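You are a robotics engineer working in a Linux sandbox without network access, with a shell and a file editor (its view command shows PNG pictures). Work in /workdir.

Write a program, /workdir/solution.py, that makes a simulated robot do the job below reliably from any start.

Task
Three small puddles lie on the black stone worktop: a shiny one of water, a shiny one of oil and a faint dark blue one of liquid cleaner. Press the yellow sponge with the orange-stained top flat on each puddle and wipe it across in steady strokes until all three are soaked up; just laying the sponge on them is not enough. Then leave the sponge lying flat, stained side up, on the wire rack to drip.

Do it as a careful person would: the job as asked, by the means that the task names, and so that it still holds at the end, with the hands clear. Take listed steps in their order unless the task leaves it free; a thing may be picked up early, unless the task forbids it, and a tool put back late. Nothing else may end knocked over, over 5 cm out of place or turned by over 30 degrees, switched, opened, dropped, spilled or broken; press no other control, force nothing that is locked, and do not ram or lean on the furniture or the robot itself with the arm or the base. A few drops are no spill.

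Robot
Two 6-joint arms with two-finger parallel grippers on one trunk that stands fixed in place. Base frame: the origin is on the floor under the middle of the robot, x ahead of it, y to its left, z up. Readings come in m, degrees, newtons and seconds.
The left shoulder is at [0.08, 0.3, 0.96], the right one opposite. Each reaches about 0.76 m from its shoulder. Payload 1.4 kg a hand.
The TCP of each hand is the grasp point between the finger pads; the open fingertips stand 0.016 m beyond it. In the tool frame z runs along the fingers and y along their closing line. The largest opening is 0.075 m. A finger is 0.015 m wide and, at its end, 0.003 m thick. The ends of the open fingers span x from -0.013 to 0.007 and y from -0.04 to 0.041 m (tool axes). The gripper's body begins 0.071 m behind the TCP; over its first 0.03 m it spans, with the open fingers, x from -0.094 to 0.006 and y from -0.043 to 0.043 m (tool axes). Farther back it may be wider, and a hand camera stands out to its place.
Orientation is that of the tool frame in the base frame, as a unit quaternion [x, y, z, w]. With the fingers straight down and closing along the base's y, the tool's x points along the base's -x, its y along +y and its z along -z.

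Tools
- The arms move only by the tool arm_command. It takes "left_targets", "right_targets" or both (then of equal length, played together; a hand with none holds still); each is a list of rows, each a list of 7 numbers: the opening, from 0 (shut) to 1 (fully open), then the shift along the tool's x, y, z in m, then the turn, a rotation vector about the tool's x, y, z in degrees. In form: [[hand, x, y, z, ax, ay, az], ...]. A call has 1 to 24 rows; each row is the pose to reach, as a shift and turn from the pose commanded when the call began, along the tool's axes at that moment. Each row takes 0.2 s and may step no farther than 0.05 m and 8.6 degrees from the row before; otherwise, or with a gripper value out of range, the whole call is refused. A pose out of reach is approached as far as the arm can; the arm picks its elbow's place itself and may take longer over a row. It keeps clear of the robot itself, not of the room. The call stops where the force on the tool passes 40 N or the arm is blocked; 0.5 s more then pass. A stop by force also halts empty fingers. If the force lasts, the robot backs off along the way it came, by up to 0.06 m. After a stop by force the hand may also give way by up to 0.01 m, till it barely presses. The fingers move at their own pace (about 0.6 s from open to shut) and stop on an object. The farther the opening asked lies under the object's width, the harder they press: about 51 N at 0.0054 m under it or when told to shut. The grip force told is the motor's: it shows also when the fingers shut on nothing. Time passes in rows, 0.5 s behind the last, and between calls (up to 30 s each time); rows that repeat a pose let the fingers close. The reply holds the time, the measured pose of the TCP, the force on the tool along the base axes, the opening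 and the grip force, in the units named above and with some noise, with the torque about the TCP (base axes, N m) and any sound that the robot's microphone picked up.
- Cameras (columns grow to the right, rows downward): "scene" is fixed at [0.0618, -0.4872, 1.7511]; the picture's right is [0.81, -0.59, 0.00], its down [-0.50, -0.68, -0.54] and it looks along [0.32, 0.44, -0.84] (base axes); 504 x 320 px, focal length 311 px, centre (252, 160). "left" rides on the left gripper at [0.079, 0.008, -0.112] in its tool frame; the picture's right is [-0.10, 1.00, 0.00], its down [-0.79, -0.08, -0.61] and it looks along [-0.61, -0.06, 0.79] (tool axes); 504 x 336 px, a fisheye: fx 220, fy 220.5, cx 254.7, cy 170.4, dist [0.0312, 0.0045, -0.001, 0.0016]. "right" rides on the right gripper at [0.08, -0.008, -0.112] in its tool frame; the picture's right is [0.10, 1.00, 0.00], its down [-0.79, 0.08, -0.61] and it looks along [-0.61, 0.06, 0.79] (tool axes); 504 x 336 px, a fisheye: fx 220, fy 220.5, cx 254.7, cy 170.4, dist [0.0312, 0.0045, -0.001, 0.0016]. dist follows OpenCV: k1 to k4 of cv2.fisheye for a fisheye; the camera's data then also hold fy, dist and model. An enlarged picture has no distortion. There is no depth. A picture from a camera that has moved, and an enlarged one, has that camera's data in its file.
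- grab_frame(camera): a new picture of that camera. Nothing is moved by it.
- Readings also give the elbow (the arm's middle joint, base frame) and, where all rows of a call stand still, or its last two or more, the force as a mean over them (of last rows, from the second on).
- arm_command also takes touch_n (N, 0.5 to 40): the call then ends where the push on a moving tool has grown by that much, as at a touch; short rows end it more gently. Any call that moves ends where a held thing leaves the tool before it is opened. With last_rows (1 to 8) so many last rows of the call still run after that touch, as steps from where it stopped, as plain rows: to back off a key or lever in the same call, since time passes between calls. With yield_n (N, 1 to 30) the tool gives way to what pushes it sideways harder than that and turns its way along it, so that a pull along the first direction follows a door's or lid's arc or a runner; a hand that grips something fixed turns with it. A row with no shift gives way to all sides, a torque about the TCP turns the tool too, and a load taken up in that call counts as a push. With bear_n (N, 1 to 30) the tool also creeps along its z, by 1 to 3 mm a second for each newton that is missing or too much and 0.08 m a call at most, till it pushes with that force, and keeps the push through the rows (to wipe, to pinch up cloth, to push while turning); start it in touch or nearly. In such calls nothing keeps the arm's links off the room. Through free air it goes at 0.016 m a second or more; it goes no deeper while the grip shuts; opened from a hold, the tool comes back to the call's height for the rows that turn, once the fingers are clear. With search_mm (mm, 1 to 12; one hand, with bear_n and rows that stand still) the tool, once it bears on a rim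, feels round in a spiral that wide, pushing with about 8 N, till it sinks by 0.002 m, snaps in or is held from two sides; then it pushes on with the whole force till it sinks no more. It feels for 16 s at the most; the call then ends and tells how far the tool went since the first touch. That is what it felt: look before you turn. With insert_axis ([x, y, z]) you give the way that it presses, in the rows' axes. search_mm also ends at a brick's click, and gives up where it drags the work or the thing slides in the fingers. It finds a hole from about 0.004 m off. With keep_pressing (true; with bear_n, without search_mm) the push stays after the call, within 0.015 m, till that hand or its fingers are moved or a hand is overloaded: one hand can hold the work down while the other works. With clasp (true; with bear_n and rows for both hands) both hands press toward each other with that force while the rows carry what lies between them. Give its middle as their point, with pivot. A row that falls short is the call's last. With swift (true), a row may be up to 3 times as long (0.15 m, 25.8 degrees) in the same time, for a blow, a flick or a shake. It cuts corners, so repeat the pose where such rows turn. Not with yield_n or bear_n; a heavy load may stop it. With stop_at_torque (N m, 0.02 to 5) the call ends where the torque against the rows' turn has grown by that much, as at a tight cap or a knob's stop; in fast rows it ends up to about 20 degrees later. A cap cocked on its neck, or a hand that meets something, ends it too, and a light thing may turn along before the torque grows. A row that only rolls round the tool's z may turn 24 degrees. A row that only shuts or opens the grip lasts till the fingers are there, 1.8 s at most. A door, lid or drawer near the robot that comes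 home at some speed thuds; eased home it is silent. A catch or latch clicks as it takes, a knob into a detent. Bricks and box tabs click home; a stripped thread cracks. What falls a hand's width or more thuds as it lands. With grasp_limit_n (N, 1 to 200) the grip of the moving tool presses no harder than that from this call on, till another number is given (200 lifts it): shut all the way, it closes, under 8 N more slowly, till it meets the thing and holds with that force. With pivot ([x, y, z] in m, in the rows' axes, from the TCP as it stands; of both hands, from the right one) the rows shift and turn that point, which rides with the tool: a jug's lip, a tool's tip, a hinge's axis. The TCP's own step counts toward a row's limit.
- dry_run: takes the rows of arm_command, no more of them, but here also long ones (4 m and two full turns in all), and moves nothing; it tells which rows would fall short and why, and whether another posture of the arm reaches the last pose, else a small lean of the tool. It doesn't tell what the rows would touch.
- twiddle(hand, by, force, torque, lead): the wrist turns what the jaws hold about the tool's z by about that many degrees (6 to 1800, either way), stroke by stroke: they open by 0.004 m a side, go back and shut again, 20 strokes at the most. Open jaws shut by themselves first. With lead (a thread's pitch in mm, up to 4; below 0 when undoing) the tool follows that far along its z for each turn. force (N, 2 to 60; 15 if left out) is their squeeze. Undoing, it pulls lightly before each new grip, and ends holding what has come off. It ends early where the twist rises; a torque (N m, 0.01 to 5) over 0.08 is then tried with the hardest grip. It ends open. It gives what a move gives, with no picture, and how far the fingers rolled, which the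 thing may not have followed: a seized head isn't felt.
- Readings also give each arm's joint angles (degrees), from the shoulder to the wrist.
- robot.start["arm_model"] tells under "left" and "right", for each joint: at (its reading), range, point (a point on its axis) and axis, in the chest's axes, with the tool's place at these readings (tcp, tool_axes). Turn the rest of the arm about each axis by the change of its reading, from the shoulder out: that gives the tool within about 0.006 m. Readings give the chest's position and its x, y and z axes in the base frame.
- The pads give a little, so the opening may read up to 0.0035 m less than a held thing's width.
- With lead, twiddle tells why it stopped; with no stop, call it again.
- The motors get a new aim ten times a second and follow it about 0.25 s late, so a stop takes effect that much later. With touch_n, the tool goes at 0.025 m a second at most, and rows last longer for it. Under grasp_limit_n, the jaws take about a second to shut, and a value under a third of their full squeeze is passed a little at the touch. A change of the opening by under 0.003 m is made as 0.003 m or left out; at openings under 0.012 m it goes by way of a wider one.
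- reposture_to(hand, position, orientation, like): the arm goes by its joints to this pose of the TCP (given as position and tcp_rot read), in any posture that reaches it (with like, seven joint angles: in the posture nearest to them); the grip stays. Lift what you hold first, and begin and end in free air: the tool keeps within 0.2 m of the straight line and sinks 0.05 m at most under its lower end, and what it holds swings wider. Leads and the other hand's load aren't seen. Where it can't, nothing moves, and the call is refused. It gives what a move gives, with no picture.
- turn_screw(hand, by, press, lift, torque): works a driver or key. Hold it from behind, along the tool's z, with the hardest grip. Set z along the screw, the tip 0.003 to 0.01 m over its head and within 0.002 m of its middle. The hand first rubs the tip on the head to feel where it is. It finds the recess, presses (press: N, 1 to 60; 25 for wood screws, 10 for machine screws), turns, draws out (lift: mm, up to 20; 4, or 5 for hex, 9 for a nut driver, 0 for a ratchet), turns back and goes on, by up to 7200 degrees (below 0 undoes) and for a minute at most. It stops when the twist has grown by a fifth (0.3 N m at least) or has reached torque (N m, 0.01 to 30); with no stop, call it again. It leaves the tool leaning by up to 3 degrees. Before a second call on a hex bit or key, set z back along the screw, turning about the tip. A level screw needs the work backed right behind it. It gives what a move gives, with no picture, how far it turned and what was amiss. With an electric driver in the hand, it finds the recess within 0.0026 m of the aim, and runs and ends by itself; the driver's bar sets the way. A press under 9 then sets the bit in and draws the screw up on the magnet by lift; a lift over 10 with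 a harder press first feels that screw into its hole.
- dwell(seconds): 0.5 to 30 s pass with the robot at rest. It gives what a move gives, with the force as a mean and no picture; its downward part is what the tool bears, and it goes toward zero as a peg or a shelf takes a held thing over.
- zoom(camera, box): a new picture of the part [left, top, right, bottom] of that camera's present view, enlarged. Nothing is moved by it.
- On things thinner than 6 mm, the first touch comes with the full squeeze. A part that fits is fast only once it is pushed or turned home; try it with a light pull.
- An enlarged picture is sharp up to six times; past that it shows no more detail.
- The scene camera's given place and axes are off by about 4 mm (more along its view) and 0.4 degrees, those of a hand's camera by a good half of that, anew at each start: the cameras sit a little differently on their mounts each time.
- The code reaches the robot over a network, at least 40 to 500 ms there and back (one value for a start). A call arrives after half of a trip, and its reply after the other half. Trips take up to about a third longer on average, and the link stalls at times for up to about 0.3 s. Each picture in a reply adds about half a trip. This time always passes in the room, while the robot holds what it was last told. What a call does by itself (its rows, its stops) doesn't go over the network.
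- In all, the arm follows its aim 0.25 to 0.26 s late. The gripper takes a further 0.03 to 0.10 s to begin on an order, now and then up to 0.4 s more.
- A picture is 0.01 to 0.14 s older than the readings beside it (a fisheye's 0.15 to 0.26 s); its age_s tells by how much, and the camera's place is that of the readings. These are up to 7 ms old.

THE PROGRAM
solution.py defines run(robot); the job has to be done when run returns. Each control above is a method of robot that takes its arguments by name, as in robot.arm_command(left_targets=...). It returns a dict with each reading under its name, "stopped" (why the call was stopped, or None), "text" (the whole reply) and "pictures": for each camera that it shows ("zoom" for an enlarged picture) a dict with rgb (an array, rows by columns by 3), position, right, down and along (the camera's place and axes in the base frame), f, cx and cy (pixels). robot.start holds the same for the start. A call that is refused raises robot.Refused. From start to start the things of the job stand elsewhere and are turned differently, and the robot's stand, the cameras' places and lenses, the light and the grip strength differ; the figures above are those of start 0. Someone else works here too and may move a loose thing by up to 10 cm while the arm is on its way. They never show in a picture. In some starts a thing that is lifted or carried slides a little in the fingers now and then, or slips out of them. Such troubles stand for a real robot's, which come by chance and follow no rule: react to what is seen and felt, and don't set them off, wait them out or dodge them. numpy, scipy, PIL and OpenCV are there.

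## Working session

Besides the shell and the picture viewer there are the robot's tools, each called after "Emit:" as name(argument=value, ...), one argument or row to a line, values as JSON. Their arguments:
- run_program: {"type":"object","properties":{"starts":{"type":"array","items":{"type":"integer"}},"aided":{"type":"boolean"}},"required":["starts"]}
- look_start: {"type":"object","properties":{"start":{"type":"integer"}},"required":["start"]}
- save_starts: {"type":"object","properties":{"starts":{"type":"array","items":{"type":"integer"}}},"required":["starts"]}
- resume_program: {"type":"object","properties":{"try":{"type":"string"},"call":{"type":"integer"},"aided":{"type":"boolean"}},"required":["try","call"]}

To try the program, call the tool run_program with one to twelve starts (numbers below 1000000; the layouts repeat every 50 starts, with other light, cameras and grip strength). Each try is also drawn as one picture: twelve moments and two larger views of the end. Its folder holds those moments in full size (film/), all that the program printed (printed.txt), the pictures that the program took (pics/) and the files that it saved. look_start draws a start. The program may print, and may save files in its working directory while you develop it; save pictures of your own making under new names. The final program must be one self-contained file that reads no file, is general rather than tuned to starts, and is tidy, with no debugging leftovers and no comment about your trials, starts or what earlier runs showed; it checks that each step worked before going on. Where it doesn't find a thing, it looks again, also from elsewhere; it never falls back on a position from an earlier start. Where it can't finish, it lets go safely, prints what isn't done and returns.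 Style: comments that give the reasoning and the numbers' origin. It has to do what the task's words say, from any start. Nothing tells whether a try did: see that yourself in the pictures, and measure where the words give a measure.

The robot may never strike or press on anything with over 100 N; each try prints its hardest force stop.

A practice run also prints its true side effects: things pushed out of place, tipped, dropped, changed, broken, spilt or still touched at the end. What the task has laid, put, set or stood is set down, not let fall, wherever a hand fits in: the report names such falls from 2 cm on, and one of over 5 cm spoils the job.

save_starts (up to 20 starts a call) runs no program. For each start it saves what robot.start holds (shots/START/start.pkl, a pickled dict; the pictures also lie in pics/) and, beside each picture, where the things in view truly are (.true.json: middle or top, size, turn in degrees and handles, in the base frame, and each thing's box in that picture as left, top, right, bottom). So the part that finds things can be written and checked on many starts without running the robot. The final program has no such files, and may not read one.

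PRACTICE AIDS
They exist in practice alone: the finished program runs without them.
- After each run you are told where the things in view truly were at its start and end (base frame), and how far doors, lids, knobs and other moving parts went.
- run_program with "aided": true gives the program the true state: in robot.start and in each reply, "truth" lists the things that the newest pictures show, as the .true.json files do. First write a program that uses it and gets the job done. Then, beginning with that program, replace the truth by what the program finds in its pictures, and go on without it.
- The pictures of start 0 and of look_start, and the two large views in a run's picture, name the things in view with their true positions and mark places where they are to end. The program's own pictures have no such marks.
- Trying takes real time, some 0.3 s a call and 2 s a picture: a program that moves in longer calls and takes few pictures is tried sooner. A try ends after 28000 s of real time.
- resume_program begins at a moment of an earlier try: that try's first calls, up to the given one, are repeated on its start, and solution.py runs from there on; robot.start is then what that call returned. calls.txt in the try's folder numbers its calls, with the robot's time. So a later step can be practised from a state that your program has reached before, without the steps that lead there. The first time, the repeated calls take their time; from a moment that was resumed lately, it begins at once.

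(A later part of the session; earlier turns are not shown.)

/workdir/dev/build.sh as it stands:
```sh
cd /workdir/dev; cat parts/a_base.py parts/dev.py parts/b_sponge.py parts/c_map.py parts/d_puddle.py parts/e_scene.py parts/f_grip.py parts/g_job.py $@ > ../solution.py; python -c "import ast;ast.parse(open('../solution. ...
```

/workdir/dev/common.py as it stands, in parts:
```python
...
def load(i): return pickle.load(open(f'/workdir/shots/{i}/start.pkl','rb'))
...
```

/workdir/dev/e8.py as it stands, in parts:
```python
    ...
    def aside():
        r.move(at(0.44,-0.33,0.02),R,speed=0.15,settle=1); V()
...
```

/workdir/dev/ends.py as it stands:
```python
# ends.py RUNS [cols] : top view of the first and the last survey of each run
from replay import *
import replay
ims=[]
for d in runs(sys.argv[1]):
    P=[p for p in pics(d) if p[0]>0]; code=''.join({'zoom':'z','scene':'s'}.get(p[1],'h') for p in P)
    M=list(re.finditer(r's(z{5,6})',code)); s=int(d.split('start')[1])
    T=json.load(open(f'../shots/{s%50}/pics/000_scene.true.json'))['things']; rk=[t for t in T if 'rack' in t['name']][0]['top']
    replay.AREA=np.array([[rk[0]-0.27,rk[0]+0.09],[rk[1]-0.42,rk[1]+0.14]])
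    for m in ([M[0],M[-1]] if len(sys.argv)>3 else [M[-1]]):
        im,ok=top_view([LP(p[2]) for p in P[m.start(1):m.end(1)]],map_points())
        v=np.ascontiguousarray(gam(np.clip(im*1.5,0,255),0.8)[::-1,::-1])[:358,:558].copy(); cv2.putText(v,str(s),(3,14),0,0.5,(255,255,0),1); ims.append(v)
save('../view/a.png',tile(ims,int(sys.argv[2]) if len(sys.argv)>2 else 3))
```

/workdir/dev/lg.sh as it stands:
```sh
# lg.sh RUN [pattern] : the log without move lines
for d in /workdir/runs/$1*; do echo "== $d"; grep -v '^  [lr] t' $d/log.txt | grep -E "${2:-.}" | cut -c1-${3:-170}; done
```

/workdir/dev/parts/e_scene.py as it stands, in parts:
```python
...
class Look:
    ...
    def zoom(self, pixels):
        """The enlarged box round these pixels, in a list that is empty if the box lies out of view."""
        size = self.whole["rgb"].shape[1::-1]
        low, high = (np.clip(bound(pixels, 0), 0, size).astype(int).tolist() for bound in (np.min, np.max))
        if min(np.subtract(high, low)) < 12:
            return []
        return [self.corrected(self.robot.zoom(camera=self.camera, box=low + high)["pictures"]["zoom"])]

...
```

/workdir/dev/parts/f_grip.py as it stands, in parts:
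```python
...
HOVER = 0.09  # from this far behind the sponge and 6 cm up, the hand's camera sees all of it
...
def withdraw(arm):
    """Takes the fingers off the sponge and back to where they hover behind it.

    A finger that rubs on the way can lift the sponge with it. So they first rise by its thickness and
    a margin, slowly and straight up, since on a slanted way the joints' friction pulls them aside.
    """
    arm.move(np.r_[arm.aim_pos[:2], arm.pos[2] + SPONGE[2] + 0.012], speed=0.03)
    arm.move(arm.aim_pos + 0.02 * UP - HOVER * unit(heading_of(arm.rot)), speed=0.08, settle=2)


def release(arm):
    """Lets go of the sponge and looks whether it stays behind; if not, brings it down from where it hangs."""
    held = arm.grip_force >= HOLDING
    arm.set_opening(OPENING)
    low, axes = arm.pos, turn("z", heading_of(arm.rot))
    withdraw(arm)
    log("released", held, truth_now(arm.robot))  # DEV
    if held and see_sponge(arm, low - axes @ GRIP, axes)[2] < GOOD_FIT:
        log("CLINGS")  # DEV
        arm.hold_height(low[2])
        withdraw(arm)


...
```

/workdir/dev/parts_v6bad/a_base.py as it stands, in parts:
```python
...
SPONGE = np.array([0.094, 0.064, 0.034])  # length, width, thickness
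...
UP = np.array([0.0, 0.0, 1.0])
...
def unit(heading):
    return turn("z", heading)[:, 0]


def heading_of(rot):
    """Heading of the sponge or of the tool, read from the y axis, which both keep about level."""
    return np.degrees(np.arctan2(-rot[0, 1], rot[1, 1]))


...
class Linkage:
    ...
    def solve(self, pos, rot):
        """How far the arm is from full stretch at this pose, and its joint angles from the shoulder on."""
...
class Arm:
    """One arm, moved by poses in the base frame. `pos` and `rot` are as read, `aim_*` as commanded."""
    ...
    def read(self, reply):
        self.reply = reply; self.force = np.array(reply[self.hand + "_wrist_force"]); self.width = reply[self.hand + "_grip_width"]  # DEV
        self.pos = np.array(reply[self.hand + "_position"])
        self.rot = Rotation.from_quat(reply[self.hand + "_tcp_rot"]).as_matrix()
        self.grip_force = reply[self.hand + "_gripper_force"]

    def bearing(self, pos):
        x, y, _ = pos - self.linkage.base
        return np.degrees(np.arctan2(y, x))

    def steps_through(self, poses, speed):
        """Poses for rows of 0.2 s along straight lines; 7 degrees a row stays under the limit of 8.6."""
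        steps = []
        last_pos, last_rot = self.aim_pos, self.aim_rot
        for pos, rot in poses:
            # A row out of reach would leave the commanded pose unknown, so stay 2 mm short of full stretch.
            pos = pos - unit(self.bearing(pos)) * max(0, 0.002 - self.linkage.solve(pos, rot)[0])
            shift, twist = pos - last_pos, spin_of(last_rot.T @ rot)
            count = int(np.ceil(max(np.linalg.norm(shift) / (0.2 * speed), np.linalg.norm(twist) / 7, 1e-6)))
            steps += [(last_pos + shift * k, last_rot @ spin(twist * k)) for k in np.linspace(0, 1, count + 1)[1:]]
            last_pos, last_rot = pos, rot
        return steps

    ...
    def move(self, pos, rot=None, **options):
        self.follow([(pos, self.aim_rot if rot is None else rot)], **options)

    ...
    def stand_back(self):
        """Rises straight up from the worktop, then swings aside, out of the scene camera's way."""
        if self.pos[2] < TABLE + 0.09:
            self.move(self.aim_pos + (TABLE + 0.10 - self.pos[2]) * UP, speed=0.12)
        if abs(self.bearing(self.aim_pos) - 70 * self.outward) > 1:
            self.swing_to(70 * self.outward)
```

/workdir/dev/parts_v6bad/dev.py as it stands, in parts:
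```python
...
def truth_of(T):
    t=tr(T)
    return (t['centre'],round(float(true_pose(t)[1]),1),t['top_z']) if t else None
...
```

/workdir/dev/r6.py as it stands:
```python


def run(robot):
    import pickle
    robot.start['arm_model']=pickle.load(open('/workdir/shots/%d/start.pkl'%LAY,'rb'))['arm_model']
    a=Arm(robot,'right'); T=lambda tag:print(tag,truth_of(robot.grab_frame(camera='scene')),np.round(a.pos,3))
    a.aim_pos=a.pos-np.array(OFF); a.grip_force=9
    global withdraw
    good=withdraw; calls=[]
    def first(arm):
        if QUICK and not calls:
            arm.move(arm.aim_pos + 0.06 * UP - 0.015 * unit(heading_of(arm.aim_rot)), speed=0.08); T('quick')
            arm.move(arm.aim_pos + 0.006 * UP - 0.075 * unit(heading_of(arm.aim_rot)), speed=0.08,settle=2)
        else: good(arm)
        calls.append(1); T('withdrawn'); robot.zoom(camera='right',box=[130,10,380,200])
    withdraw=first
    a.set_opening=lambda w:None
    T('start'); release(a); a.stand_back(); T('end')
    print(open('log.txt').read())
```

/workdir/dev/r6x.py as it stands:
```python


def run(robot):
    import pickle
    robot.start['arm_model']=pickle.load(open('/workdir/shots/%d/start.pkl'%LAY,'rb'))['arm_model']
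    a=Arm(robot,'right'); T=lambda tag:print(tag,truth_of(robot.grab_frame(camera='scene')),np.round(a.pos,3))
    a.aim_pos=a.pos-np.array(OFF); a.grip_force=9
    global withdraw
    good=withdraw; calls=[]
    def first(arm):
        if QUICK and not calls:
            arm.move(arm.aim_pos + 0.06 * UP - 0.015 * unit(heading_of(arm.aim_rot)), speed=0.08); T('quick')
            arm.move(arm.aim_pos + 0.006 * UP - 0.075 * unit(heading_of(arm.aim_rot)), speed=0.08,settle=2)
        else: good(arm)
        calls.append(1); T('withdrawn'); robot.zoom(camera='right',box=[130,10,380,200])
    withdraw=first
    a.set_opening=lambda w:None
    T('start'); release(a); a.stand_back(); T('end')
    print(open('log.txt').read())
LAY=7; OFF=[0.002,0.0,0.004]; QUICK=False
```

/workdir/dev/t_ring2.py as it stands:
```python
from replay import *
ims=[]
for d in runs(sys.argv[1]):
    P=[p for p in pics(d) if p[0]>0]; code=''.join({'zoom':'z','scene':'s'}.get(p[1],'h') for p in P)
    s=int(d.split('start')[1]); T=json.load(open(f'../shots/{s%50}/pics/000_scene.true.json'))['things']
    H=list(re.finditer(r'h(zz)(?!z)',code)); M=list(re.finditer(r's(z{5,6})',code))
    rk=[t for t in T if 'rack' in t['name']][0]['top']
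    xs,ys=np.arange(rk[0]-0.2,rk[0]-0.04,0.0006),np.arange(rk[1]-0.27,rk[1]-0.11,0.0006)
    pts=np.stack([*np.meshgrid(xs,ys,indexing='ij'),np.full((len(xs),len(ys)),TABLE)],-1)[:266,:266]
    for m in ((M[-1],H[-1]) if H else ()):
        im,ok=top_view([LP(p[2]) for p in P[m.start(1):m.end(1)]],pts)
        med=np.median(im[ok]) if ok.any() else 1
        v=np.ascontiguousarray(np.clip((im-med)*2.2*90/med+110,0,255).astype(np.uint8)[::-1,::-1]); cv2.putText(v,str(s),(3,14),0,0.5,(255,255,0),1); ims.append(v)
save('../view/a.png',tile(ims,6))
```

Emit:
resume_program(
  try="044_start348",
  call=299,
  aided=true,
)

```text
start 348: the program ran to its end; ended at 402 s after 13 calls; force stops 0; side effects: none; picture: runs/054_start348/film.png
truly, at the start (base frame, m): sponge middle [0.614, 0.016, 0.917]; drying rack top [0.65, 0.21, 0.918], turned 0.0 degrees; drying rack middle [0.65, 0.21, 0.909], turned 0.0 degrees; top left island unit drawer middle [0.617, 0.01, 0.769], slid to 0.0 (shut 0.0, open 0.475); middle island unit drawer middle [0.617, -0.6, 0.768], slid to 0.0 (shut 0.0, open 0.475)
truly, at the end (base frame, m): sponge middle [0.58, 0.028, 0.917]; drying rack top [0.65, 0.21, 0.918], turned 0.0 degrees
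truly, parts that move: top left island unit drawer slides from 0 (shut) to 475 (open) mm: 0 at the start, 0 to 0 on the way, 0 at the end; middle island unit drawer slides from 0 (shut) to 475 (open) mm: 0 at the start, 0 to 0 on the way, 0 at the end; second left island unit drawer slides from 0 (shut) to 475 (open) mm: 0 at the start, 0 to 0 on the way, 0 at the end; third left island unit drawer slides from 0 (shut) to 475 (open) mm: 0 at the start, 0 to 0 on the way, 0 at the end
start ([0.58, 0.028, 0.917], 5.8, 0.932) [0.578 0.028 0.928]
quick ([0.58, 0.028, 0.917], 5.8, 0.932) [0.567 0.022 0.978]
withdrawn ([0.58, 0.028, 0.917], 5.8, 0.932) [0.491 0.018 0.97 ]
end ([0.58, 0.028, 0.917], 5.8, 0.932) [ 0.163 -0.561  1.043]
  r t=388.2 p=[0.567, 0.022, 0.978] off=[5, 3, -3] rot=[0, 0, 1] tilt=43 hd=3 F=[-2.2, -2.2, -0.7] w=0.075 gf=0.1
SHORT ["right hand out of reach, approached as far as the arm can: row 4 (row 4: the arm can't take that pose from this posture; short by 0.012 m and 0.0 degrees)"]
  r t=390.8 p=[0.491, 0.018, 0.97] off=[3, 2, -18] rot=[-1, 2, 1] tilt=41 hd=3 F=[5.7, 4.0, 2.4] w=0.075 gf=0.1
released True ([0.58, 0.028, 0.917], 5.8, 0.932)
  shares [np.float64(0.89), np.float64(0.83)]
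  r t=394.3 p=[0.492, 0.018, 1.008] off=[4, 2, -10] rot=[-1, 1, 1] tilt=42 hd=3 F=[-7.3, -9.2, -5.4] w=0.075 gf=0.1
  r t=399.9 p=[0.231, -0.522, 1.039] off=[8, 2, -1] rot=[-1, 1, 1] tilt=12 hd=-53 F=[2.1, -1.3, 0.6] w=0.075 gf=0.1
  r t=401.5 p=[0.163, -0.561, 1.043] off=[7, 2, 3] rot=[-1, 1, 0] tilt=13 hd=-70 F=[1.6, -1.0, 0.3] w=0.075 gf=0.1
```

```bash
cd /workdir/dev; sed -i 's/QUICK=True/QUICK=False/' r6x.py; sh build.sh r6x.py
```

```text
(no output)
```

Emit:
resume_program(
  try="044_start348",
  call=299,
  aided=true,
)

```text
start 348: the program ran to its end; ended at 402 s after 12 calls; force stops 0; side effects: none; picture: runs/055_start348/film.png
truly, at the start (base frame, m): sponge middle [0.614, 0.016, 0.917]; drying rack top [0.65, 0.21, 0.918], turned 0.0 degrees; drying rack middle [0.65, 0.21, 0.909], turned 0.0 degrees; top left island unit drawer middle [0.617, 0.01, 0.769], slid to 0.0 (shut 0.0, open 0.475); middle island unit drawer middle [0.617, -0.6, 0.768], slid to 0.0 (shut 0.0, open 0.475)
truly, at the end (base frame, m): sponge middle [0.576, 0.03, 0.917]; drying rack top [0.65, 0.21, 0.918], turned 0.0 degrees
truly, parts that move: top left island unit drawer slides from 0 (shut) to 475 (open) mm: 0 at the start, 0 to 0 on the way, 0 at the end; middle island unit drawer slides from 0 (shut) to 475 (open) mm: 0 at the start, 0 to 0 on the way, 0 at the end; second left island unit drawer slides from 0 (shut) to 475 (open) mm: 0 at the start, 0 to 0 on the way, 0 at the end; third left island unit drawer slides from 0 (shut) to 475 (open) mm: 0 at the start, 0 to 0 on the way, 0 at the end
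start ([0.58, 0.028, 0.917], 5.8, 0.932) [0.578 0.028 0.928]
withdrawn ([0.576, 0.03, 0.917], 18.2, 0.932) [0.484 0.016 0.972]
end ([0.576, 0.03, 0.917], 18.2, 0.932) [ 0.161 -0.558  1.038]
  r t=388.8 p=[0.574, 0.023, 0.964] off=[2, 6, -10] rot=[0, 0, 0] tilt=43 hd=3 F=[-3.2, -2.0, -1.2] w=0.075 gf=0.1
SHORT ["right hand out of reach, approached as far as the arm can: row 7 (row 7: the arm can't take that pose from this posture; short by 0.006 m and 0.0 degrees)"]
  r t=391.2 p=[0.484, 0.016, 0.972] off=[2, 4, -21] rot=[-1, 2, 1] tilt=41 hd=4 F=[5.4, 3.7, 2.5] w=0.075 gf=0.1
released True ([0.576, 0.03, 0.917], 18.2, 0.932)
  shares [np.float64(0.84), np.float64(0.78)]
  r t=394.7 p=[0.485, 0.016, 1.004] off=[3, 4, -17] rot=[-1, 1, 1] tilt=42 hd=4 F=[-2.1, -4.5, -3.1] w=0.075 gf=0.1
  r t=400.3 p=[0.23, -0.521, 1.036] off=[7, 2, -4] rot=[-1, 1, 1] tilt=12 hd=-53 F=[1.6, -1.2, 0.7] w=0.075 gf=0.1
  r t=401.7 p=[0.161, -0.558, 1.038] off=[5, 5, -2] rot=[-1, 1, 0] tilt=12 hd=-70 F=[-1.8, 5.0, -4.9] w=0.075 gf=0.1
```

```bash
cd /workdir/dev; (cat r6.py; echo "LAY=7; OFF=[0.002,0.0,0.004]; QUICK=True") > r6x.py; sh build.sh r6x.py
```

```text
(no output)
```

Emit:
resume_program(
  try="038_start307",
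  call=107,
  aided=true,
)

```text
start 307: the program ran to its end; ended at 146 s after 12 calls; force stops 0; side effects: none; picture: runs/056_start307/film.png
truly, at the start (base frame, m): sponge middle [0.599, -0.092, 0.917]; drying rack top [0.6, 0.11, 0.918], turned 0.0 degrees; drying rack middle [0.6, 0.11, 0.909], turned 0.0 degrees
truly, at the end (base frame, m): sponge middle [0.525, -0.058, 0.917]; drying rack top [0.6, 0.11, 0.918], turned 0.0 degrees
truly, parts that move: top left island unit drawer slides from 0 (shut) to 475 (open) mm: 0 at the start, 0 to 0 on the way, 0 at the end; second left island unit drawer slides from 0 (shut) to 475 (open) mm: 0 at the start, 0 to 0 on the way, 0 at the end; third left island unit drawer slides from 0 (shut) to 475 (open) mm: 0 at the start, 0 to 0 on the way, 0 at the end
start ([0.604, -0.092, 0.917], -3.9, 0.932) [ 0.588 -0.091  0.931]
quick ([0.596, -0.088, 0.932], -7.0, 0.963) [ 0.574 -0.094  0.982]
withdrawn ([0.525, -0.058, 0.917], 2.5, 0.932) [ 0.498 -0.093  0.987]
end ([0.525, -0.058, 0.917], 2.5, 0.932) [ 0.158 -0.562  1.044]
  r t=134.5 p=[0.574, -0.094, 0.982] off=[3, -4, -5] rot=[0, 1, 0] tilt=36 hd=0 F=[-5.7, -4.3, -3.3] w=0.0749 gf=0.1
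  r t=137.1 p=[0.498, -0.093, 0.987] off=[3, -2, -5] rot=[0, 2, 0] tilt=35 hd=0 F=[4.3, 3.3, 2.7] w=0.0749 gf=0.1
released True ([0.525, -0.058, 0.917], 2.5, 0.932)
  shares [np.float64(0.92), np.float64(0.7)]
  r t=140.4 p=[0.498, -0.093, 0.998] off=[3, -2, -8] rot=[0, 1, 0] tilt=35 hd=0 F=[-2.3, -2.3, -4.8] w=0.0749 gf=0.0
  r t=145.5 p=[0.158, -0.562, 1.044] off=[2, 1, 4] rot=[0, 1, 0] tilt=12 hd=-70 F=[-0.6, -0.7, 1.2] w=0.0749 gf=0.1
```

```bash
cd /workdir/dev; sed -i 's/QUICK=True/QUICK=False/' r6x.py; sh build.sh r6x.py
```

```text
(no output)
```

Emit:
resume_program(
  try="038_start307",
  call=107,
  aided=true,
)

```text
start 307: the program ran to its end; ended at 146 s after 10 calls; force stops 0; side effects: none; picture: runs/057_start307/film.png
truly, at the start (base frame, m): sponge middle [0.599, -0.092, 0.917]; drying rack top [0.6, 0.11, 0.918], turned 0.0 degrees; drying rack middle [0.6, 0.11, 0.909], turned 0.0 degrees
truly, at the end (base frame, m): sponge middle [0.604, -0.092, 0.917]; drying rack top [0.6, 0.11, 0.918], turned 0.0 degrees
truly, parts that move: top left island unit drawer slides from 0 (shut) to 475 (open) mm: 0 at the start, 0 to 0 on the way, 0 at the end; second left island unit drawer slides from 0 (shut) to 475 (open) mm: 0 at the start, 0 to 0 on the way, 0 at the end; third left island unit drawer slides from 0 (shut) to 475 (open) mm: 0 at the start, 0 to 0 on the way, 0 at the end
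start ([0.604, -0.092, 0.917], -3.9, 0.932) [ 0.588 -0.091  0.931]
withdrawn ([0.604, -0.092, 0.917], -3.9, 0.932) [ 0.498 -0.092  0.99 ]
end ([0.604, -0.092, 0.917], -3.9, 0.932) [ 0.16  -0.562  1.044]
  r t=135.6 p=[0.589, -0.091, 0.981] off=[3, 0, 4] rot=[0, 0, 0] tilt=37 hd=-0 F=[0.3, -0.1, 0.5] w=0.0749 gf=0.1
  r t=138.0 p=[0.498, -0.092, 0.99] off=[3, -1, -6] rot=[-1, 2, 0] tilt=35 hd=0 F=[4.3, 3.3, 2.7] w=0.0749 gf=0.1
released True ([0.604, -0.092, 0.917], -3.9, 0.932)
  shares [np.float64(0.94), np.float64(0.99)]
  r t=145.3 p=[0.16, -0.562, 1.044] off=[5, 2, 4] rot=[0, 1, 0] tilt=12 hd=-70 F=[-0.6, 4.4, -4.9] w=0.0749 gf=0.0
```

```bash
cd /workdir/dev; python - <<'EOF'
s=open('parts/f_grip.py').read()
a=s.index('    A finger that rubs on the way can lift'); b=s.index('def release')
s=s[:a]+'''    A finger that rubs on the way can lift the sponge with it. So they first rise clear of it, slowly
    and straight up, since on a slanted way the joints' friction pulls them aside.
    """
    arm.move(np.r_[arm.aim_pos[:2], arm.pos[2] + SPONGE[2] + 0.025], speed=0.03)  # 15 mm of it may go to friction
    arm.move(arm.aim_pos + 0.01 * UP - HOVER * unit(heading_of(arm.rot)), speed=0.08, settle=2)


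'''+s[b:]
open('parts/f_grip.py','w').write(s)
s=open('parts/a_base.py').read()
s=s.replace('''            # A row out of reach would leave the commanded pose unknown, so stay 2 mm short of full stretch.
            pos = pos - unit(self.bearing(pos)) * max(0, 0.002 - self.linkage.solve(pos, rot)[0])
''','''            # Stay 4 mm short of full stretch: beyond it the commanded pose would be unknown, and
            # close to it the joints' friction reads as a force that stops the arm.
            pos = pos - unit(self.bearing(pos)) * max(0, 0.004 - self.linkage.solve(pos, rot)[0])
''')
open('parts/a_base.py','w').write(s)
EOF
cat > r7.py <<'EOF'


def run(robot):
    import pickle
    robot.start['arm_model']=pickle.load(open('/workdir/shots/%d/start.pkl'%LAY,'rb'))['arm_model']
    a=Arm(robot,'right'); T=lambda tag:print(tag,truth_of(robot.grab_frame(camera='scene')),np.round(a.pos,3))
    a.aim_pos=a.pos-np.array(OFF); a.grip_force=9; now=a.pos; a.pos=np.array(LOW)
    global withdraw
    good=withdraw; calls=[]
    def first(arm):
        if not calls:
            arm.move(arm.aim_pos + 0.006 * UP - 0.075 * unit(heading_of(arm.aim_rot)), speed=0.08,settle=2)
        else: good(arm)
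        calls.append(1); T('withdrawn'); robot.zoom(camera='right',box=[130,10,380,200])
    withdraw=first
    a.set_opening=lambda w:None
    T('start'); release(a); a.stand_back(); T('end')
    print(open('log.txt').read())
LAY=48; OFF=[0.0,0.004,-0.005]; LOW=[0.578,0.028,0.928]
EOF
sh build.sh r7.py
```

```text
(no output)
```

Emit:
resume_program(
  try="044_start348",
  call=300,
  aided=true,
)

```text
start 348: the program ran to its end; ended at 408 s after 16 calls; force stops 0; side effects: none; picture: runs/058_start348/film.png
truly, at the start (base frame, m): sponge middle [0.614, 0.016, 0.917]; drying rack top [0.65, 0.21, 0.918], turned 0.0 degrees; drying rack middle [0.65, 0.21, 0.909], turned 0.0 degrees; top left island unit drawer middle [0.617, 0.01, 0.769], slid to 0.0 (shut 0.0, open 0.475); middle island unit drawer middle [0.617, -0.6, 0.768], slid to 0.0 (shut 0.0, open 0.475)
truly, at the end (base frame, m): sponge middle [0.504, 0.016, 0.917]; drying rack top [0.65, 0.21, 0.918], turned 0.0 degrees
truly, parts that move: top left island unit drawer slides from 0 (shut) to 475 (open) mm: 0 at the start, 0 to 0 on the way, 0 at the end; middle island unit drawer slides from 0 (shut) to 475 (open) mm: 0 at the start, 0 to 0 on the way, 0 at the end; second left island unit drawer slides from 0 (shut) to 475 (open) mm: 0 at the start, 0 to 0 on the way, 0 at the end; third left island unit drawer slides from 0 (shut) to 475 (open) mm: 0 at the start, 0 to 0 on the way, 0 at the end
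start ([0.575, 0.032, 0.933], 8.4, 0.964) [0.578 0.028 0.928]
withdrawn ([0.503, 0.022, 0.93], 9.7, 0.958) [0.492 0.011 0.974]
withdrawn ([0.504, 0.016, 0.917], 10.8, 0.932) [0.403 0.008 0.99 ]
end ([0.504, 0.016, 0.917], 10.8, 0.932) [ 0.155 -0.558  1.036]
  r t=390.3 p=[0.492, 0.011, 0.974] off=[1, 2, -14] rot=[-1, 1, 0] tilt=41 hd=4 F=[5.6, 4.4, 2.1] w=0.075 gf=0.1
released True ([0.502, 0.022, 0.93], 7.7, 0.958)
  shares [np.float64(0.43), np.float64(0.48)]
CLINGS
  r t=394.0 p=[0.492, 0.012, 0.934] off=[1, 3, -9] rot=[0, 1, 0] tilt=41 hd=4 F=[3.3, 2.6, 1.0] w=0.075 gf=0.1
  r t=395.0 p=[0.492, 0.012, 0.929] off=[1, 3, -8] rot=[0, 1, 0] tilt=41 hd=4 F=[3.3, 3.0, 0.5] w=0.075 gf=0.2
  r t=397.6 p=[0.492, 0.012, 0.975] off=[1, 3, -14] rot=[-1, 1, 0] tilt=41 hd=4 F=[2.0, 0.5, -1.8] w=0.075 gf=0.0
  r t=400.0 p=[0.403, 0.008, 0.99] off=[2, 5, -8] rot=[0, 0, 0] tilt=42 hd=4 F=[2.8, 3.5, 1.6] w=0.075 gf=0.1
  r t=406.4 p=[0.226, -0.517, 1.037] off=[1, 4, -3] rot=[0, 0, 0] tilt=12 hd=-53 F=[3.4, -1.1, 2.2] w=0.075 gf=0.0
  r t=407.8 p=[0.155, -0.558, 1.036] off=[0, 6, -4] rot=[0, 0, 0] tilt=12 hd=-70 F=[-1.3, 5.2, -4.0] w=0.075 gf=0.0
```

```bash
cd /workdir/dev; sh build.sh
```

```text
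(no output)
```

Emit:
run_program(
  starts=[403,412,467,469,495,498,457,451,456,478,488,450],
  aided=true,
)

```text
start 403: the program ran to its end; ended at 446 s after 388 calls; force stops 0; side effects: none; picture: runs/059_start403/film.png
truly, at the start (base frame, m): sponge middle [0.646, -0.085, 0.917]; drying rack top [0.65, 0.11, 0.918], turned 0.0 degrees; drying rack middle [0.65, 0.11, 0.909], turned 0.0 degrees; top left island unit drawer middle [0.617, -0.09, 0.769], slid to 0.0 (shut 0.0, open 0.475)
truly, at the end (base frame, m): sponge middle [0.566, 0.071, 0.935]; drying rack top [0.65, 0.11, 0.918], turned 0.0 degrees
truly, parts that move: top left island unit drawer slides from 0 (shut) to 475 (open) mm: 0 at the start, 0 to 0 on the way, 0 at the end; second left island unit drawer slides from 0 (shut) to 475 (open) mm: 0 at the start, 0 to 0 on the way, 0 at the end; third left island unit drawer slides from 0 (shut) to 475 (open) mm: 0 at the start, 0 to 0 on the way, 0 at the end; middle island unit drawer slides from 0 (shut) to 475 (open) mm: 0 at the start, 0 to 0 on the way, 0 at the end

start 412: the program ran to its end; ended at 536 s after 397 calls; force stops 0; side effects: none; picture: runs/059_start412/film.png
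truly, at the start (base frame, m): sponge middle [0.568, -0.035, 0.917]; drying rack top [0.6, 0.16, 0.918], turned 0.0 degrees; drying rack middle [0.6, 0.16, 0.909], turned 0.0 degrees
truly, at the end (base frame, m): sponge middle [0.53, 0.118, 0.935]; drying rack top [0.599, 0.16, 0.918], turned 0.0 degrees
truly, parts that move: top left island unit drawer slides from 0 (shut) to 475 (open) mm: 0 at the start, 0 to 0 on the way, 0 at the end; second left island unit drawer slides from 0 (shut) to 475 (open) mm: 0 at the start, 0 to 0 on the way, 0 at the end; third left island unit drawer slides from 0 (shut) to 475 (open) mm: 0 at the start, 0 to 0 on the way, 0 at the end; middle island unit drawer slides from 0 (shut) to 475 (open) mm: 0 at the start, 0 to 0 on the way, 0 at the end

start 467: the program ran to its end; ended at 527 s after 475 calls; force stops 0; side effects: none; picture: runs/059_start467/film.png
truly, at the start (base frame, m): sponge middle [0.594, 0.06, 0.917]; drying rack top [0.59, 0.264, 0.918], turned 0.0 degrees; drying rack middle [0.59, 0.264, 0.909], turned 0.0 degrees; middle island unit drawer middle [0.567, -0.55, 0.768], slid to 0.0 (shut 0.0, open 0.475); top left island unit drawer middle [0.567, 0.06, 0.769], slid to 0.0 (shut 0.0, open 0.475)
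truly, at the end (base frame, m): sponge middle [0.5, 0.307, 0.935]; drying rack top [0.59, 0.264, 0.918], turned 0.0 degrees
truly, parts that move: middle island unit drawer slides from 0 (shut) to 475 (open) mm: 0 at the start, 0 to 0 on the way, 0 at the end; top left island unit drawer slides from 0 (shut) to 475 (open) mm: 0 at the start, 0 to 0 on the way, 0 at the end; second left island unit drawer slides from 0 (shut) to 475 (open) mm: 0 at the start, 0 to 0 on the way, 0 at the end; third left island unit drawer slides from 0 (shut) to 475 (open) mm: 0 at the start, 0 to 0 on the way, 0 at the end

start 469: the program ran to its end; ended at 614 s after 471 calls; force stops 0; side effects: none; picture: runs/059_start469/film.png
truly, at the start (base frame, m): sponge middle [0.651, -0.032, 0.917]; drying rack top [0.65, 0.16, 0.918], turned 0.0 degrees; drying rack middle [0.65, 0.16, 0.909], turned 0.0 degrees; top left island unit drawer middle [0.617, -0.04, 0.769], slid to 0.0 (shut 0.0, open 0.475)
truly, at the end (base frame, m): sponge middle [0.559, 0.188, 0.935]; drying rack top [0.65, 0.16, 0.918], turned 0.0 degrees
truly, parts that move: top left island unit drawer slides from 0 (shut) to 475 (open) mm: 0 at the start, 0 to 0 on the way, 0 at the end; second left island unit drawer slides from 0 (shut) to 475 (open) mm: 0 at the start, 0 to 0 on the way, 0 at the end; third left island unit drawer slides from 0 (shut) to 475 (open) mm: 0 at the start, 0 to 0 on the way, 0 at the end; middle island unit drawer slides from 0 (shut) to 475 (open) mm: 0 at the start, 0 to 0 on the way, 0 at the end

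start 495: the program ran to its end; ended at 511 s after 450 calls; force stops 0; side effects: none; picture: runs/059_start495/film.png
truly, at the start (base frame, m): sponge middle [0.636, 0.029, 0.917]; drying rack top [0.65, 0.21, 0.918], turned 0.0 degrees; drying rack middle [0.65, 0.21, 0.909], turned 0.0 degrees; top left island unit drawer middle [0.617, 0.01, 0.769], slid to 0.0 (shut 0.0, open 0.475); middle island unit drawer middle [0.617, -0.6, 0.768], slid to 0.0 (shut 0.0, open 0.475)
truly, at the end (base frame, m): sponge middle [0.562, 0.254, 0.935]; drying rack top [0.65, 0.21, 0.918], turned 0.0 degrees
truly, parts that move: top left island unit drawer slides from 0 (shut) to 475 (open) mm: 0 at the start, 0 to 0 on the way, 0 at the end; middle island unit drawer slides from 0 (shut) to 475 (open) mm: 0 at the start, 0 to 0 on the way, 0 at the end; second left island unit drawer slides from 0 (shut) to 475 (open) mm: 0 at the start, 0 to 0 on the way, 0 at the end; third left island unit drawer slides from 0 (shut) to 475 (open) mm: 0 at the start, 0 to 0 on the way, 0 at the end

start 498: the program ran to its end; ended at 554 s after 455 calls; force stops 0; side effects: none; picture: runs/059_start498/film.png
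truly, at the start (base frame, m): sponge middle [0.614, 0.016, 0.917]; drying rack top [0.65, 0.21, 0.918], turned 0.0 degrees; drying rack middle [0.65, 0.21, 0.909], turned 0.0 degrees; top left island unit drawer middle [0.617, 0.01, 0.769], slid to 0.0 (shut 0.0, open 0.475); middle island unit drawer middle [0.617, -0.6, 0.768], slid to 0.0 (shut 0.0, open 0.475)
truly, at the end (base frame, m): sponge middle [0.556, 0.25, 0.935]; drying rack top [0.65, 0.21, 0.918], turned 0.0 degrees
truly, parts that move: top left island unit drawer slides from 0 (shut) to 475 (open) mm: 0 at the start, 0 to 0 on the way, 0 at the end; middle island unit drawer slides from 0 (shut) to 475 (open) mm: 0 at the start, 0 to 0 on the way, 0 at the end; second left island unit drawer slides from 0 (shut) to 475 (open) mm: 0 at the start, 0 to 0 on the way, 0 at the end; third left island unit drawer slides from 0 (shut) to 475 (open) mm: 0 at the start, 0 to 0 on the way, 0 at the end

start 457: the program ran to its end; ended at 516 s after 412 calls; force stops 0; side effects: none; picture: runs/059_start457/film.png
truly, at the start (base frame, m): sponge middle [0.599, -0.092, 0.917]; drying rack top [0.6, 0.11, 0.918], turned 0.0 degrees; drying rack middle [0.6, 0.11, 0.909], turned 0.0 degrees
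truly, at the end (base frame, m): sponge middle [0.506, 0.077, 0.935]; drying rack top [0.6, 0.11, 0.918], turned 0.0 degrees
truly, parts that move: top left island unit drawer slides from 0 (shut) to 475 (open) mm: 0 at the start, 0 to 0 on the way, 0 at the end; second left island unit drawer slides from 0 (shut) to 475 (open) mm: 0 at the start, 0 to 0 on the way, 0 at the end; third left island unit drawer slides from 0 (shut) to 475 (open) mm: 0 at the start, 0 to 0 on the way, 0 at the end; middle island unit drawer slides from 0 (shut) to 475 (open) mm: 0 at the start, 0 to 0 on the way, 0 at the end

start 451: the program ran to its end; ended at 567 s after 430 calls; force stops 0; side effects: none; picture: runs/059_start451/film.png
truly, at the start (base frame, m): sponge middle [0.577, 0.0, 0.917]; drying rack top [0.6, 0.21, 0.918], turned 0.0 degrees; drying rack middle [0.6, 0.21, 0.909], turned 0.0 degrees; middle island unit drawer middle [0.567, -0.6, 0.768], slid to 0.0 (shut 0.0, open 0.475)
truly, at the end (base frame, m): sponge middle [0.504, 0.239, 0.935]; drying rack top [0.6, 0.21, 0.918], turned 0.0 degrees
truly, parts that move: middle island unit drawer slides from 0 (shut) to 475 (open) mm: 0 at the start, 0 to 0 on the way, 0 at the end; top left island unit drawer slides from 0 (shut) to 475 (open) mm: 0 at the start, 0 to 0 on the way, 0 at the end; second left island unit drawer slides from 0 (shut) to 475 (open) mm: 0 at the start, 0 to 0 on the way, 0 at the end; third left island unit drawer slides from 0 (shut) to 475 (open) mm: 0 at the start, 0 to 0 on the way, 0 at the end

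start 456: the program ran to its end; ended at 431 s after 396 calls; force stops 0; side effects: none; picture: runs/059_start456/film.png
truly, at the start (base frame, m): sponge middle [0.563, -0.037, 0.917]; drying rack top [0.599, 0.177, 0.918], turned 5.0 degrees; drying rack middle [0.599, 0.177, 0.909], turned 5.0 degrees
truly, at the end (base frame, m): sponge middle [0.52, 0.135, 0.935]; drying rack top [0.599, 0.177, 0.918], turned 5.0 degrees
truly, parts that move: top left island unit drawer slides from 0 (shut) to 475 (open) mm: 0 at the start, 0 to 0 on the way, 0 at the end; second left island unit drawer slides from 0 (shut) to 475 (open) mm: 0 at the start, 0 to 0 on the way, 0 at the end; third left island unit drawer slides from 0 (shut) to 475 (open) mm: 0 at the start, 0 to 0 on the way, 0 at the end; middle island unit drawer slides from 0 (shut) to 475 (open) mm: 0 at the start, 0 to 0 on the way, 0 at the end

start 478: the program ran to its end; ended at 598 s after 428 calls; force stops 0; side effects: none; picture: runs/059_start478/film.png
truly, at the start (base frame, m): sponge middle [0.55, -0.038, 0.917]; drying rack top [0.6, 0.16, 0.918], turned 0.0 degrees; drying rack middle [0.6, 0.16, 0.909], turned 0.0 degrees
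truly, at the end (base frame, m): sponge middle [0.522, 0.143, 0.935]; drying rack top [0.6, 0.16, 0.918], turned 0.0 degrees
truly, parts that move: top left island unit drawer slides from 0 (shut) to 475 (open) mm: 0 at the start, 0 to 0 on the way, 0 at the end; second left island unit drawer slides from 0 (shut) to 475 (open) mm: 0 at the start, 0 to 0 on the way, 0 at the end; third left island unit drawer slides from 0 (shut) to 475 (open) mm: 0 at the start, 0 to 0 on the way, 0 at the end; middle island unit drawer slides from 0 (shut) to 475 (open) mm: 0 at the start, 0 to 0 on the way, 0 at the end

start 488: the program ran to its end; ended at 504 s after 461 calls; force stops 0; side effects: none; picture: runs/059_start488/film.png
truly, at the start (base frame, m): sponge middle [0.554, 0.017, 0.917]; drying rack top [0.6, 0.229, 0.918], turned 176.0 degrees; drying rack middle [0.6, 0.229, 0.909], turned 176.0 degrees; middle island unit drawer middle [0.567, -0.6, 0.768], slid to 0.0 (shut 0.0, open 0.475)
truly, at the end (base frame, m): sponge middle [0.514, 0.268, 0.935]; drying rack top [0.6, 0.229, 0.918], turned 176.0 degrees
truly, parts that move: middle island unit drawer slides from 0 (shut) to 475 (open) mm: 0 at the start, 0 to 0 on the way, 0 at the end; top left island unit drawer slides from 0 (shut) to 475 (open) mm: 0 at the start, 0 to 0 on the way, 0 at the end; second left island unit drawer slides from 0 (shut) to 475 (open) mm: 0 at the start, 0 to 0 on the way, 0 at the end; third left island unit drawer slides from 0 (shut) to 475 (open) mm: 0 at the start, 0 to 0 on the way, 0 at the end

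start 450: the program ran to its end; ended at 443 s after 368 calls; force stops 0; side effects: none; picture: runs/059_start450/film.png
truly, at the start (base frame, m): sponge middle [0.587, -0.041, 0.917]; drying rack top [0.593, 0.171, 0.918], turned 179.0 degrees; drying rack middle [0.593, 0.171, 0.909], turned 179.0 degrees
truly, at the end (base frame, m): sponge middle [0.52, 0.143, 0.935]; drying rack top [0.593, 0.171, 0.918], turned 179.0 degrees
truly, parts that move: top left island unit drawer slides from 0 (shut) to 475 (open) mm: 0 at the start, 0 to 0 on the way, 0 at the end; second left island unit drawer slides from 0 (shut) to 475 (open) mm: 0 at the start, 0 to 0 on the way, 0 at the end; third left island unit drawer slides from 0 (shut) to 475 (open) mm: 0 at the start, 0 to 0 on the way, 0 at the end; middle island unit drawer slides from 0 (shut) to 475 (open) mm: 0 at the start, 0 to 0 on the way, 0 at the end
```

```bash
cd /workdir/dev; sh lg.sh 059 'SETBACK|CLINGS|released|remains|inset|flicker|shares|^tow |^nudge ' 120; python ends.py 059 3; python t_ring2.py 059
```

```text
== /workdir/runs/059_start403
tow right [0.6542, -0.0909, 0.917] -1.7907 48 0 [-0.02, -0.02, -0.0] 0
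  shares [np.float64(0.92), np.float64(0.95)]
released True ([0.628, -0.101, 0.917], -1.9, 0.932)
  shares [np.float64(0.93), np.float64(0.98)]
  shares [np.float64(0.91), np.float64(0.95)]
released True ([0.585, -0.329, 0.917], 0.0, 0.932)
  shares [np.float64(0.95), np.float64(0.97)]
remains {'water': 0, 'oil': 0, 'cleaner': 0}
inset -0.3432
  shares [np.float64(0.94), np.float64(0.96)]
released True ([0.566, 0.071, 0.935], 20.3, 0.95)
  shares [np.float64(0.95), np.float64(0.96)]
inset 0.0432
== /workdir/runs/059_start412
  shares [np.float64(1.0), np.float64(0.99)]
SETBACK the sponge isn't where it was seen ([0.568, -0.035, 0.917], 14.2, 0.932)
  shares [np.float64(1.0), np.float64(0.98)]
released True ([0.56, -0.31, 0.917], -0.6, 0.932)
  shares [np.float64(0.92), np.float64(0.97)]
remains {'water': 0, 'oil': 0, 'cleaner': 0}
inset -0.3699
  shares [np.float64(0.82), np.float64(0.87)]
released True ([0.53, 0.118, 0.935], 40.9, 0.95)
  shares [np.float64(0.97), np.float64(0.84)]
inset 0.0339
== /workdir/runs/059_start450
  shares [np.float64(0.96), np.float64(0.97)]
SETBACK the sponge isn't where it was seen ([0.587, -0.041, 0.917], -14.2, 0.932)
  shares [np.float64(0.96), np.float64(0.96)]
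released True ([0.518, -0.274, 0.917], 0.0, 0.932)
  shares [np.float64(0.97), np.float64(0.95)]
remains {'water': 0, 'oil': 0, 'cleaner': 0}
inset -0.3508
  shares [np.float64(0.86), np.float64(0.94)]
inset 0.0447
== /workdir/runs/059_start451
  shares [np.float64(0.95), np.float64(0.98)]
SETBACK the sponge isn't where it was seen ([0.577, 0.0, 0.917], 8.9, 0.932)
  shares [np.float64(0.95), np.float64(0.98)]
flicker
flicker
flicker
flicker
flicker
flicker
flicker
flicker
flicker
flicker
flicker
flicker
flicker
flicker
flicker
flicker
flicker
released True ([0.518, -0.243, 0.917], 0.6, 0.932)
  shares [np.float64(0.96), np.float64(0.99)]
remains {'water': 0, 'oil': 0, 'cleaner': 0}
inset -0.3477
tow right [0.4981, -0.2537, 0.917] 0.1705 40 0 [-0.06, 0.06, 0.0] -45
  shares [np.float64(0.95), np.float64(0.98)]
released True ([0.461, -0.178, 0.917], -44.1, 0.932)
  shares [np.float64(0.98), np.float64(0.99)]
  shares [np.float64(0.94), np.float64(0.97)]
released True ([0.504, 0.239, 0.935], 0.6, 0.95)
  shares [np.float64(0.94), np.float64(0.88)]
inset 0.0492
== /workdir/runs/059_start456
nudge right [0.573, -0.0477, 0.917] -30 0 32 [0.0, 0.0, 0.0]
  shares [np.float64(0.94), np.float64(0.95)]
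  shares [np.float64(0.98), np.float64(1.0)]
released True ([0.526, -0.279, 0.917], 0.6, 0.932)
  shares [np.float64(0.96), np.float64(0.99)]
remains {'water': 0, 'oil': 0, 'cleaner': 0}
inset -0.3455
  shares [np.float64(0.93), np.float64(0.97)]
released True ([0.52, 0.135, 0.935], 40.5, 0.95)
  shares [np.float64(0.69), np.float64(0.81)]
inset 0.0454
== /workdir/runs/059_start457
  shares [np.float64(0.89), np.float64(0.99)]
flicker
flicker
flicker
flicker
flicker
flicker
flicker
flicker
flicker
flicker
flicker
flicker
flicker
flicker
flicker
flicker
flicker
flicker
released True ([0.531, -0.332, 0.917], 0.6, 0.932)
  shares [np.float64(0.92), np.float64(0.97)]
remains {'water': 0, 'oil': 0, 'cleaner': 0}
inset -0.3471
  shares [np.float64(0.88), np.float64(0.93)]
released True ([0.506, 0.077, 0.935], 39.6, 0.95)
  shares [np.float64(0.74), np.float64(0.72)]
inset 0.0407
== /workdir/runs/059_start467
nudge left [0.5834, 0.0561, 0.917] 60 0 36 [-0.0141, -0.0141, 0.0]
  shares [np.float64(0.92), np.float64(0.97)]
tow left [0.5789, 0.0597, 0.917] -26.6792 40 0 [-0.02, -0.02, 0.0] 45
  shares [np.float64(1.0), np.float64(0.99)]
released True ([0.564, 0.049, 0.917], 16.8, 0.932)
  shares [np.float64(0.98), np.float64(1.0)]
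  shares [np.float64(0.99), np.float64(0.99)]
released True ([0.533, -0.183, 0.917], 0.0, 0.932)
  shares [np.float64(0.92), np.float64(0.97)]
remains {'water': 0, 'oil': 0, 'cleaner': 0}
inset -0.3573
tow right [0.5227, -0.1895, 0.917] 0.5465 40 0 [-0.04, 0.04, 0.0] -45
  shares [np.float64(0.92), np.float64(0.98)]
released True ([0.496, -0.152, 0.917], -44.5, 0.932)
  shares [np.float64(1.0), np.float64(0.99)]
  shares [np.float64(1.0), np.float64(0.99)]
released True ([0.5, 0.307, 0.935], -0.6, 0.95)
  shares [np.float64(0.99), np.float64(0.95)]
inset 0.0497
== /workdir/runs/059_start469
tow right [0.6469, -0.0365, 0.917] -5.481 50 0.014 [-0.02, -0.02, 0.0] 30
  shares [np.float64(0.98), np.float64(0.98)]
released True ([0.631, -0.051, 0.917], 24.6, 0.932)
  shares [np.float64(0.98), np.float64(1.0)]
  shares [np.float64(0.99), np.float64(0.98)]
released True ([0.574, -0.279, 0.917], -0.6, 0.932)
  shares [np.float64(0.96), np.float64(0.95)]
remains {'water': 0, 'oil': 0, 'cleaner': 0}
inset -0.3313
tow right [0.5714, -0.2771, 0.917] -0.77 40 0 [-0.08, 0.14, 0.0] -30
  shares [np.float64(0.97), np.float64(0.94)]
released True ([0.498, -0.139, 0.917], -30.9, 0.932)
  shares [np.float64(0.99), np.float64(0.98)]
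  shares [np.float64(0.89), np.float64(0.95)]
released True ([0.559, 0.188, 0.935], 0.0, 0.95)
  shares [np.float64(0.9), np.float64(0.93)]
inset 0.052
== /workdir/runs/059_start478
nudge right [0.5488, -0.0364, 0.917] -15 0 28 [0.0, -0.02, -0.0]
  shares [np.float64(0.9), np.float64(0.98)]
  shares [np.float64(0.99), np.float64(1.0)]
flicker
flicker
flicker
flicker
flicker
flicker
flicker
flicker
flicker
flicker
flicker
flicker
flicker
flicker
flicker
flicker
flicker
flicker
released True ([0.522, -0.289, 0.917], -0.6, 0.932)
  shares [np.float64(0.94), np.float64(0.97)]
remains {'water': 0, 'oil': 0, 'cleaner': 0}
inset -0.3545
  shares [np.float64(0.89), np.float64(0.93)]
released True ([0.522, 0.143, 0.935], 40.0, 0.95)
  shares [np.float64(0.98), np.float64(0.75)]
inset 0.0545
== /workdir/runs/059_start488
nudge left [0.5626, 0.0078, 0.917] 60 0 38 [-0.0089, -0.0179, 0.0]
  shares [np.float64(0.97), np.float64(1.0)]
tow left [0.5581, -0.0026, 0.917] -37.7454 40 0 [0.0, 0.0, 0.0] 45
  shares [np.float64(0.97), np.float64(0.98)]
released True ([0.552, 0.005, 0.917], 7.8, 0.932)
  shares [np.float64(0.94), np.float64(1.0)]
  shares [np.float64(1.0), np.float64(1.0)]
SETBACK the sponge isn't where it was seen ([0.552, 0.005, 0.917], 7.8, 0.932)
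  shares [np.float64(1.0), np.float64(1.0)]
released True ([0.52, -0.224, 0.917], 0.6, 0.932)
  shares [np.float64(0.95), np.float64(0.95)]
remains {'water': 0, 'oil': 0, 'cleaner': 0}
inset -0.3599
tow right [0.5271, -0.2303, 0.917] 0.224 40 0 [-0.06, 0.06, 0.0] -45
  shares [np.float64(0.97), np.float64(0.98)]
released True ([0.464, -0.163, 0.917], -45.0, 0.932)
  shares [np.float64(0.98), np.float64(0.99)]
  shares [np.float64(0.96), np.float64(0.97)]
released True ([0.514, 0.268, 0.935], 1.3, 0.95)
  shares [np.float64(0.94), np.float64(0.91)]
inset 0.0532
== /workdir/runs/059_start495
tow left [0.6298, 0.0253, 0.917] -5.7555 48 0 [-0.06, -0.02, 0.0] 15
  shares [np.float64(0.92), np.float64(0.99)]
released True ([0.581, 0.011, 0.917], 9.0, 0.932)
  shares [np.float64(0.97), np.float64(0.99)]
  shares [np.float64(0.99), np.float64(0.99)]
released True ([0.568, -0.227, 0.917], -1.3, 0.932)
  shares [np.float64(0.96), np.float64(0.98)]
remains {'water': 0, 'oil': 0, 'cleaner': 0}
inset -0.346
tow right [0.5627, -0.2327, 0.917] -1.0148 40 0 [-0.08, 0.08, 0.0] -45
  shares [np.float64(0.95), np.float64(0.99)]
released True ([0.495, -0.149, 0.917], -44.5, 0.932)
  shares [np.float64(0.97), np.float64(0.98)]
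  shares [np.float64(0.96), np.float64(0.99)]
released True ([0.562, 0.254, 0.935], 0.0, 0.95)
  shares [np.float64(0.88), np.float64(0.92)]
inset 0.0536
== /workdir/runs/059_start498
tow left [0.6134, 0.0189, 0.917] -10.3455 44 0 [-0.04, -0.02, 0.0] 15
  shares [np.float64(0.97), np.float64(0.98)]
released True ([0.579, 0.003, 0.917], 5.1, 0.932)
  shares [np.float64(0.94), np.float64(0.96)]
  shares [np.float64(1.0), np.float64(0.99)]
released True ([0.575, -0.229, 0.917], 0.0, 0.932)
  shares [np.float64(0.9), np.float64(0.95)]
remains {'water': 0, 'oil': 0, 'cleaner': 0}
inset -0.3405
tow right [0.5747, -0.2255, 0.917] -0.5186 40 0 [-0.1, 0.08, 0.0] -30
  shares [np.float64(0.96), np.float64(0.96)]
released True ([0.477, -0.146, 0.917], -30.0, 0.932)
  shares [np.float64(0.98), np.float64(0.98)]
  shares [np.float64(0.98), np.float64(0.99)]
released True ([0.556, 0.25, 0.935], -0.6, 0.95)
  shares [np.float64(0.98), np.float64(0.8)]
inset 0.0506
```

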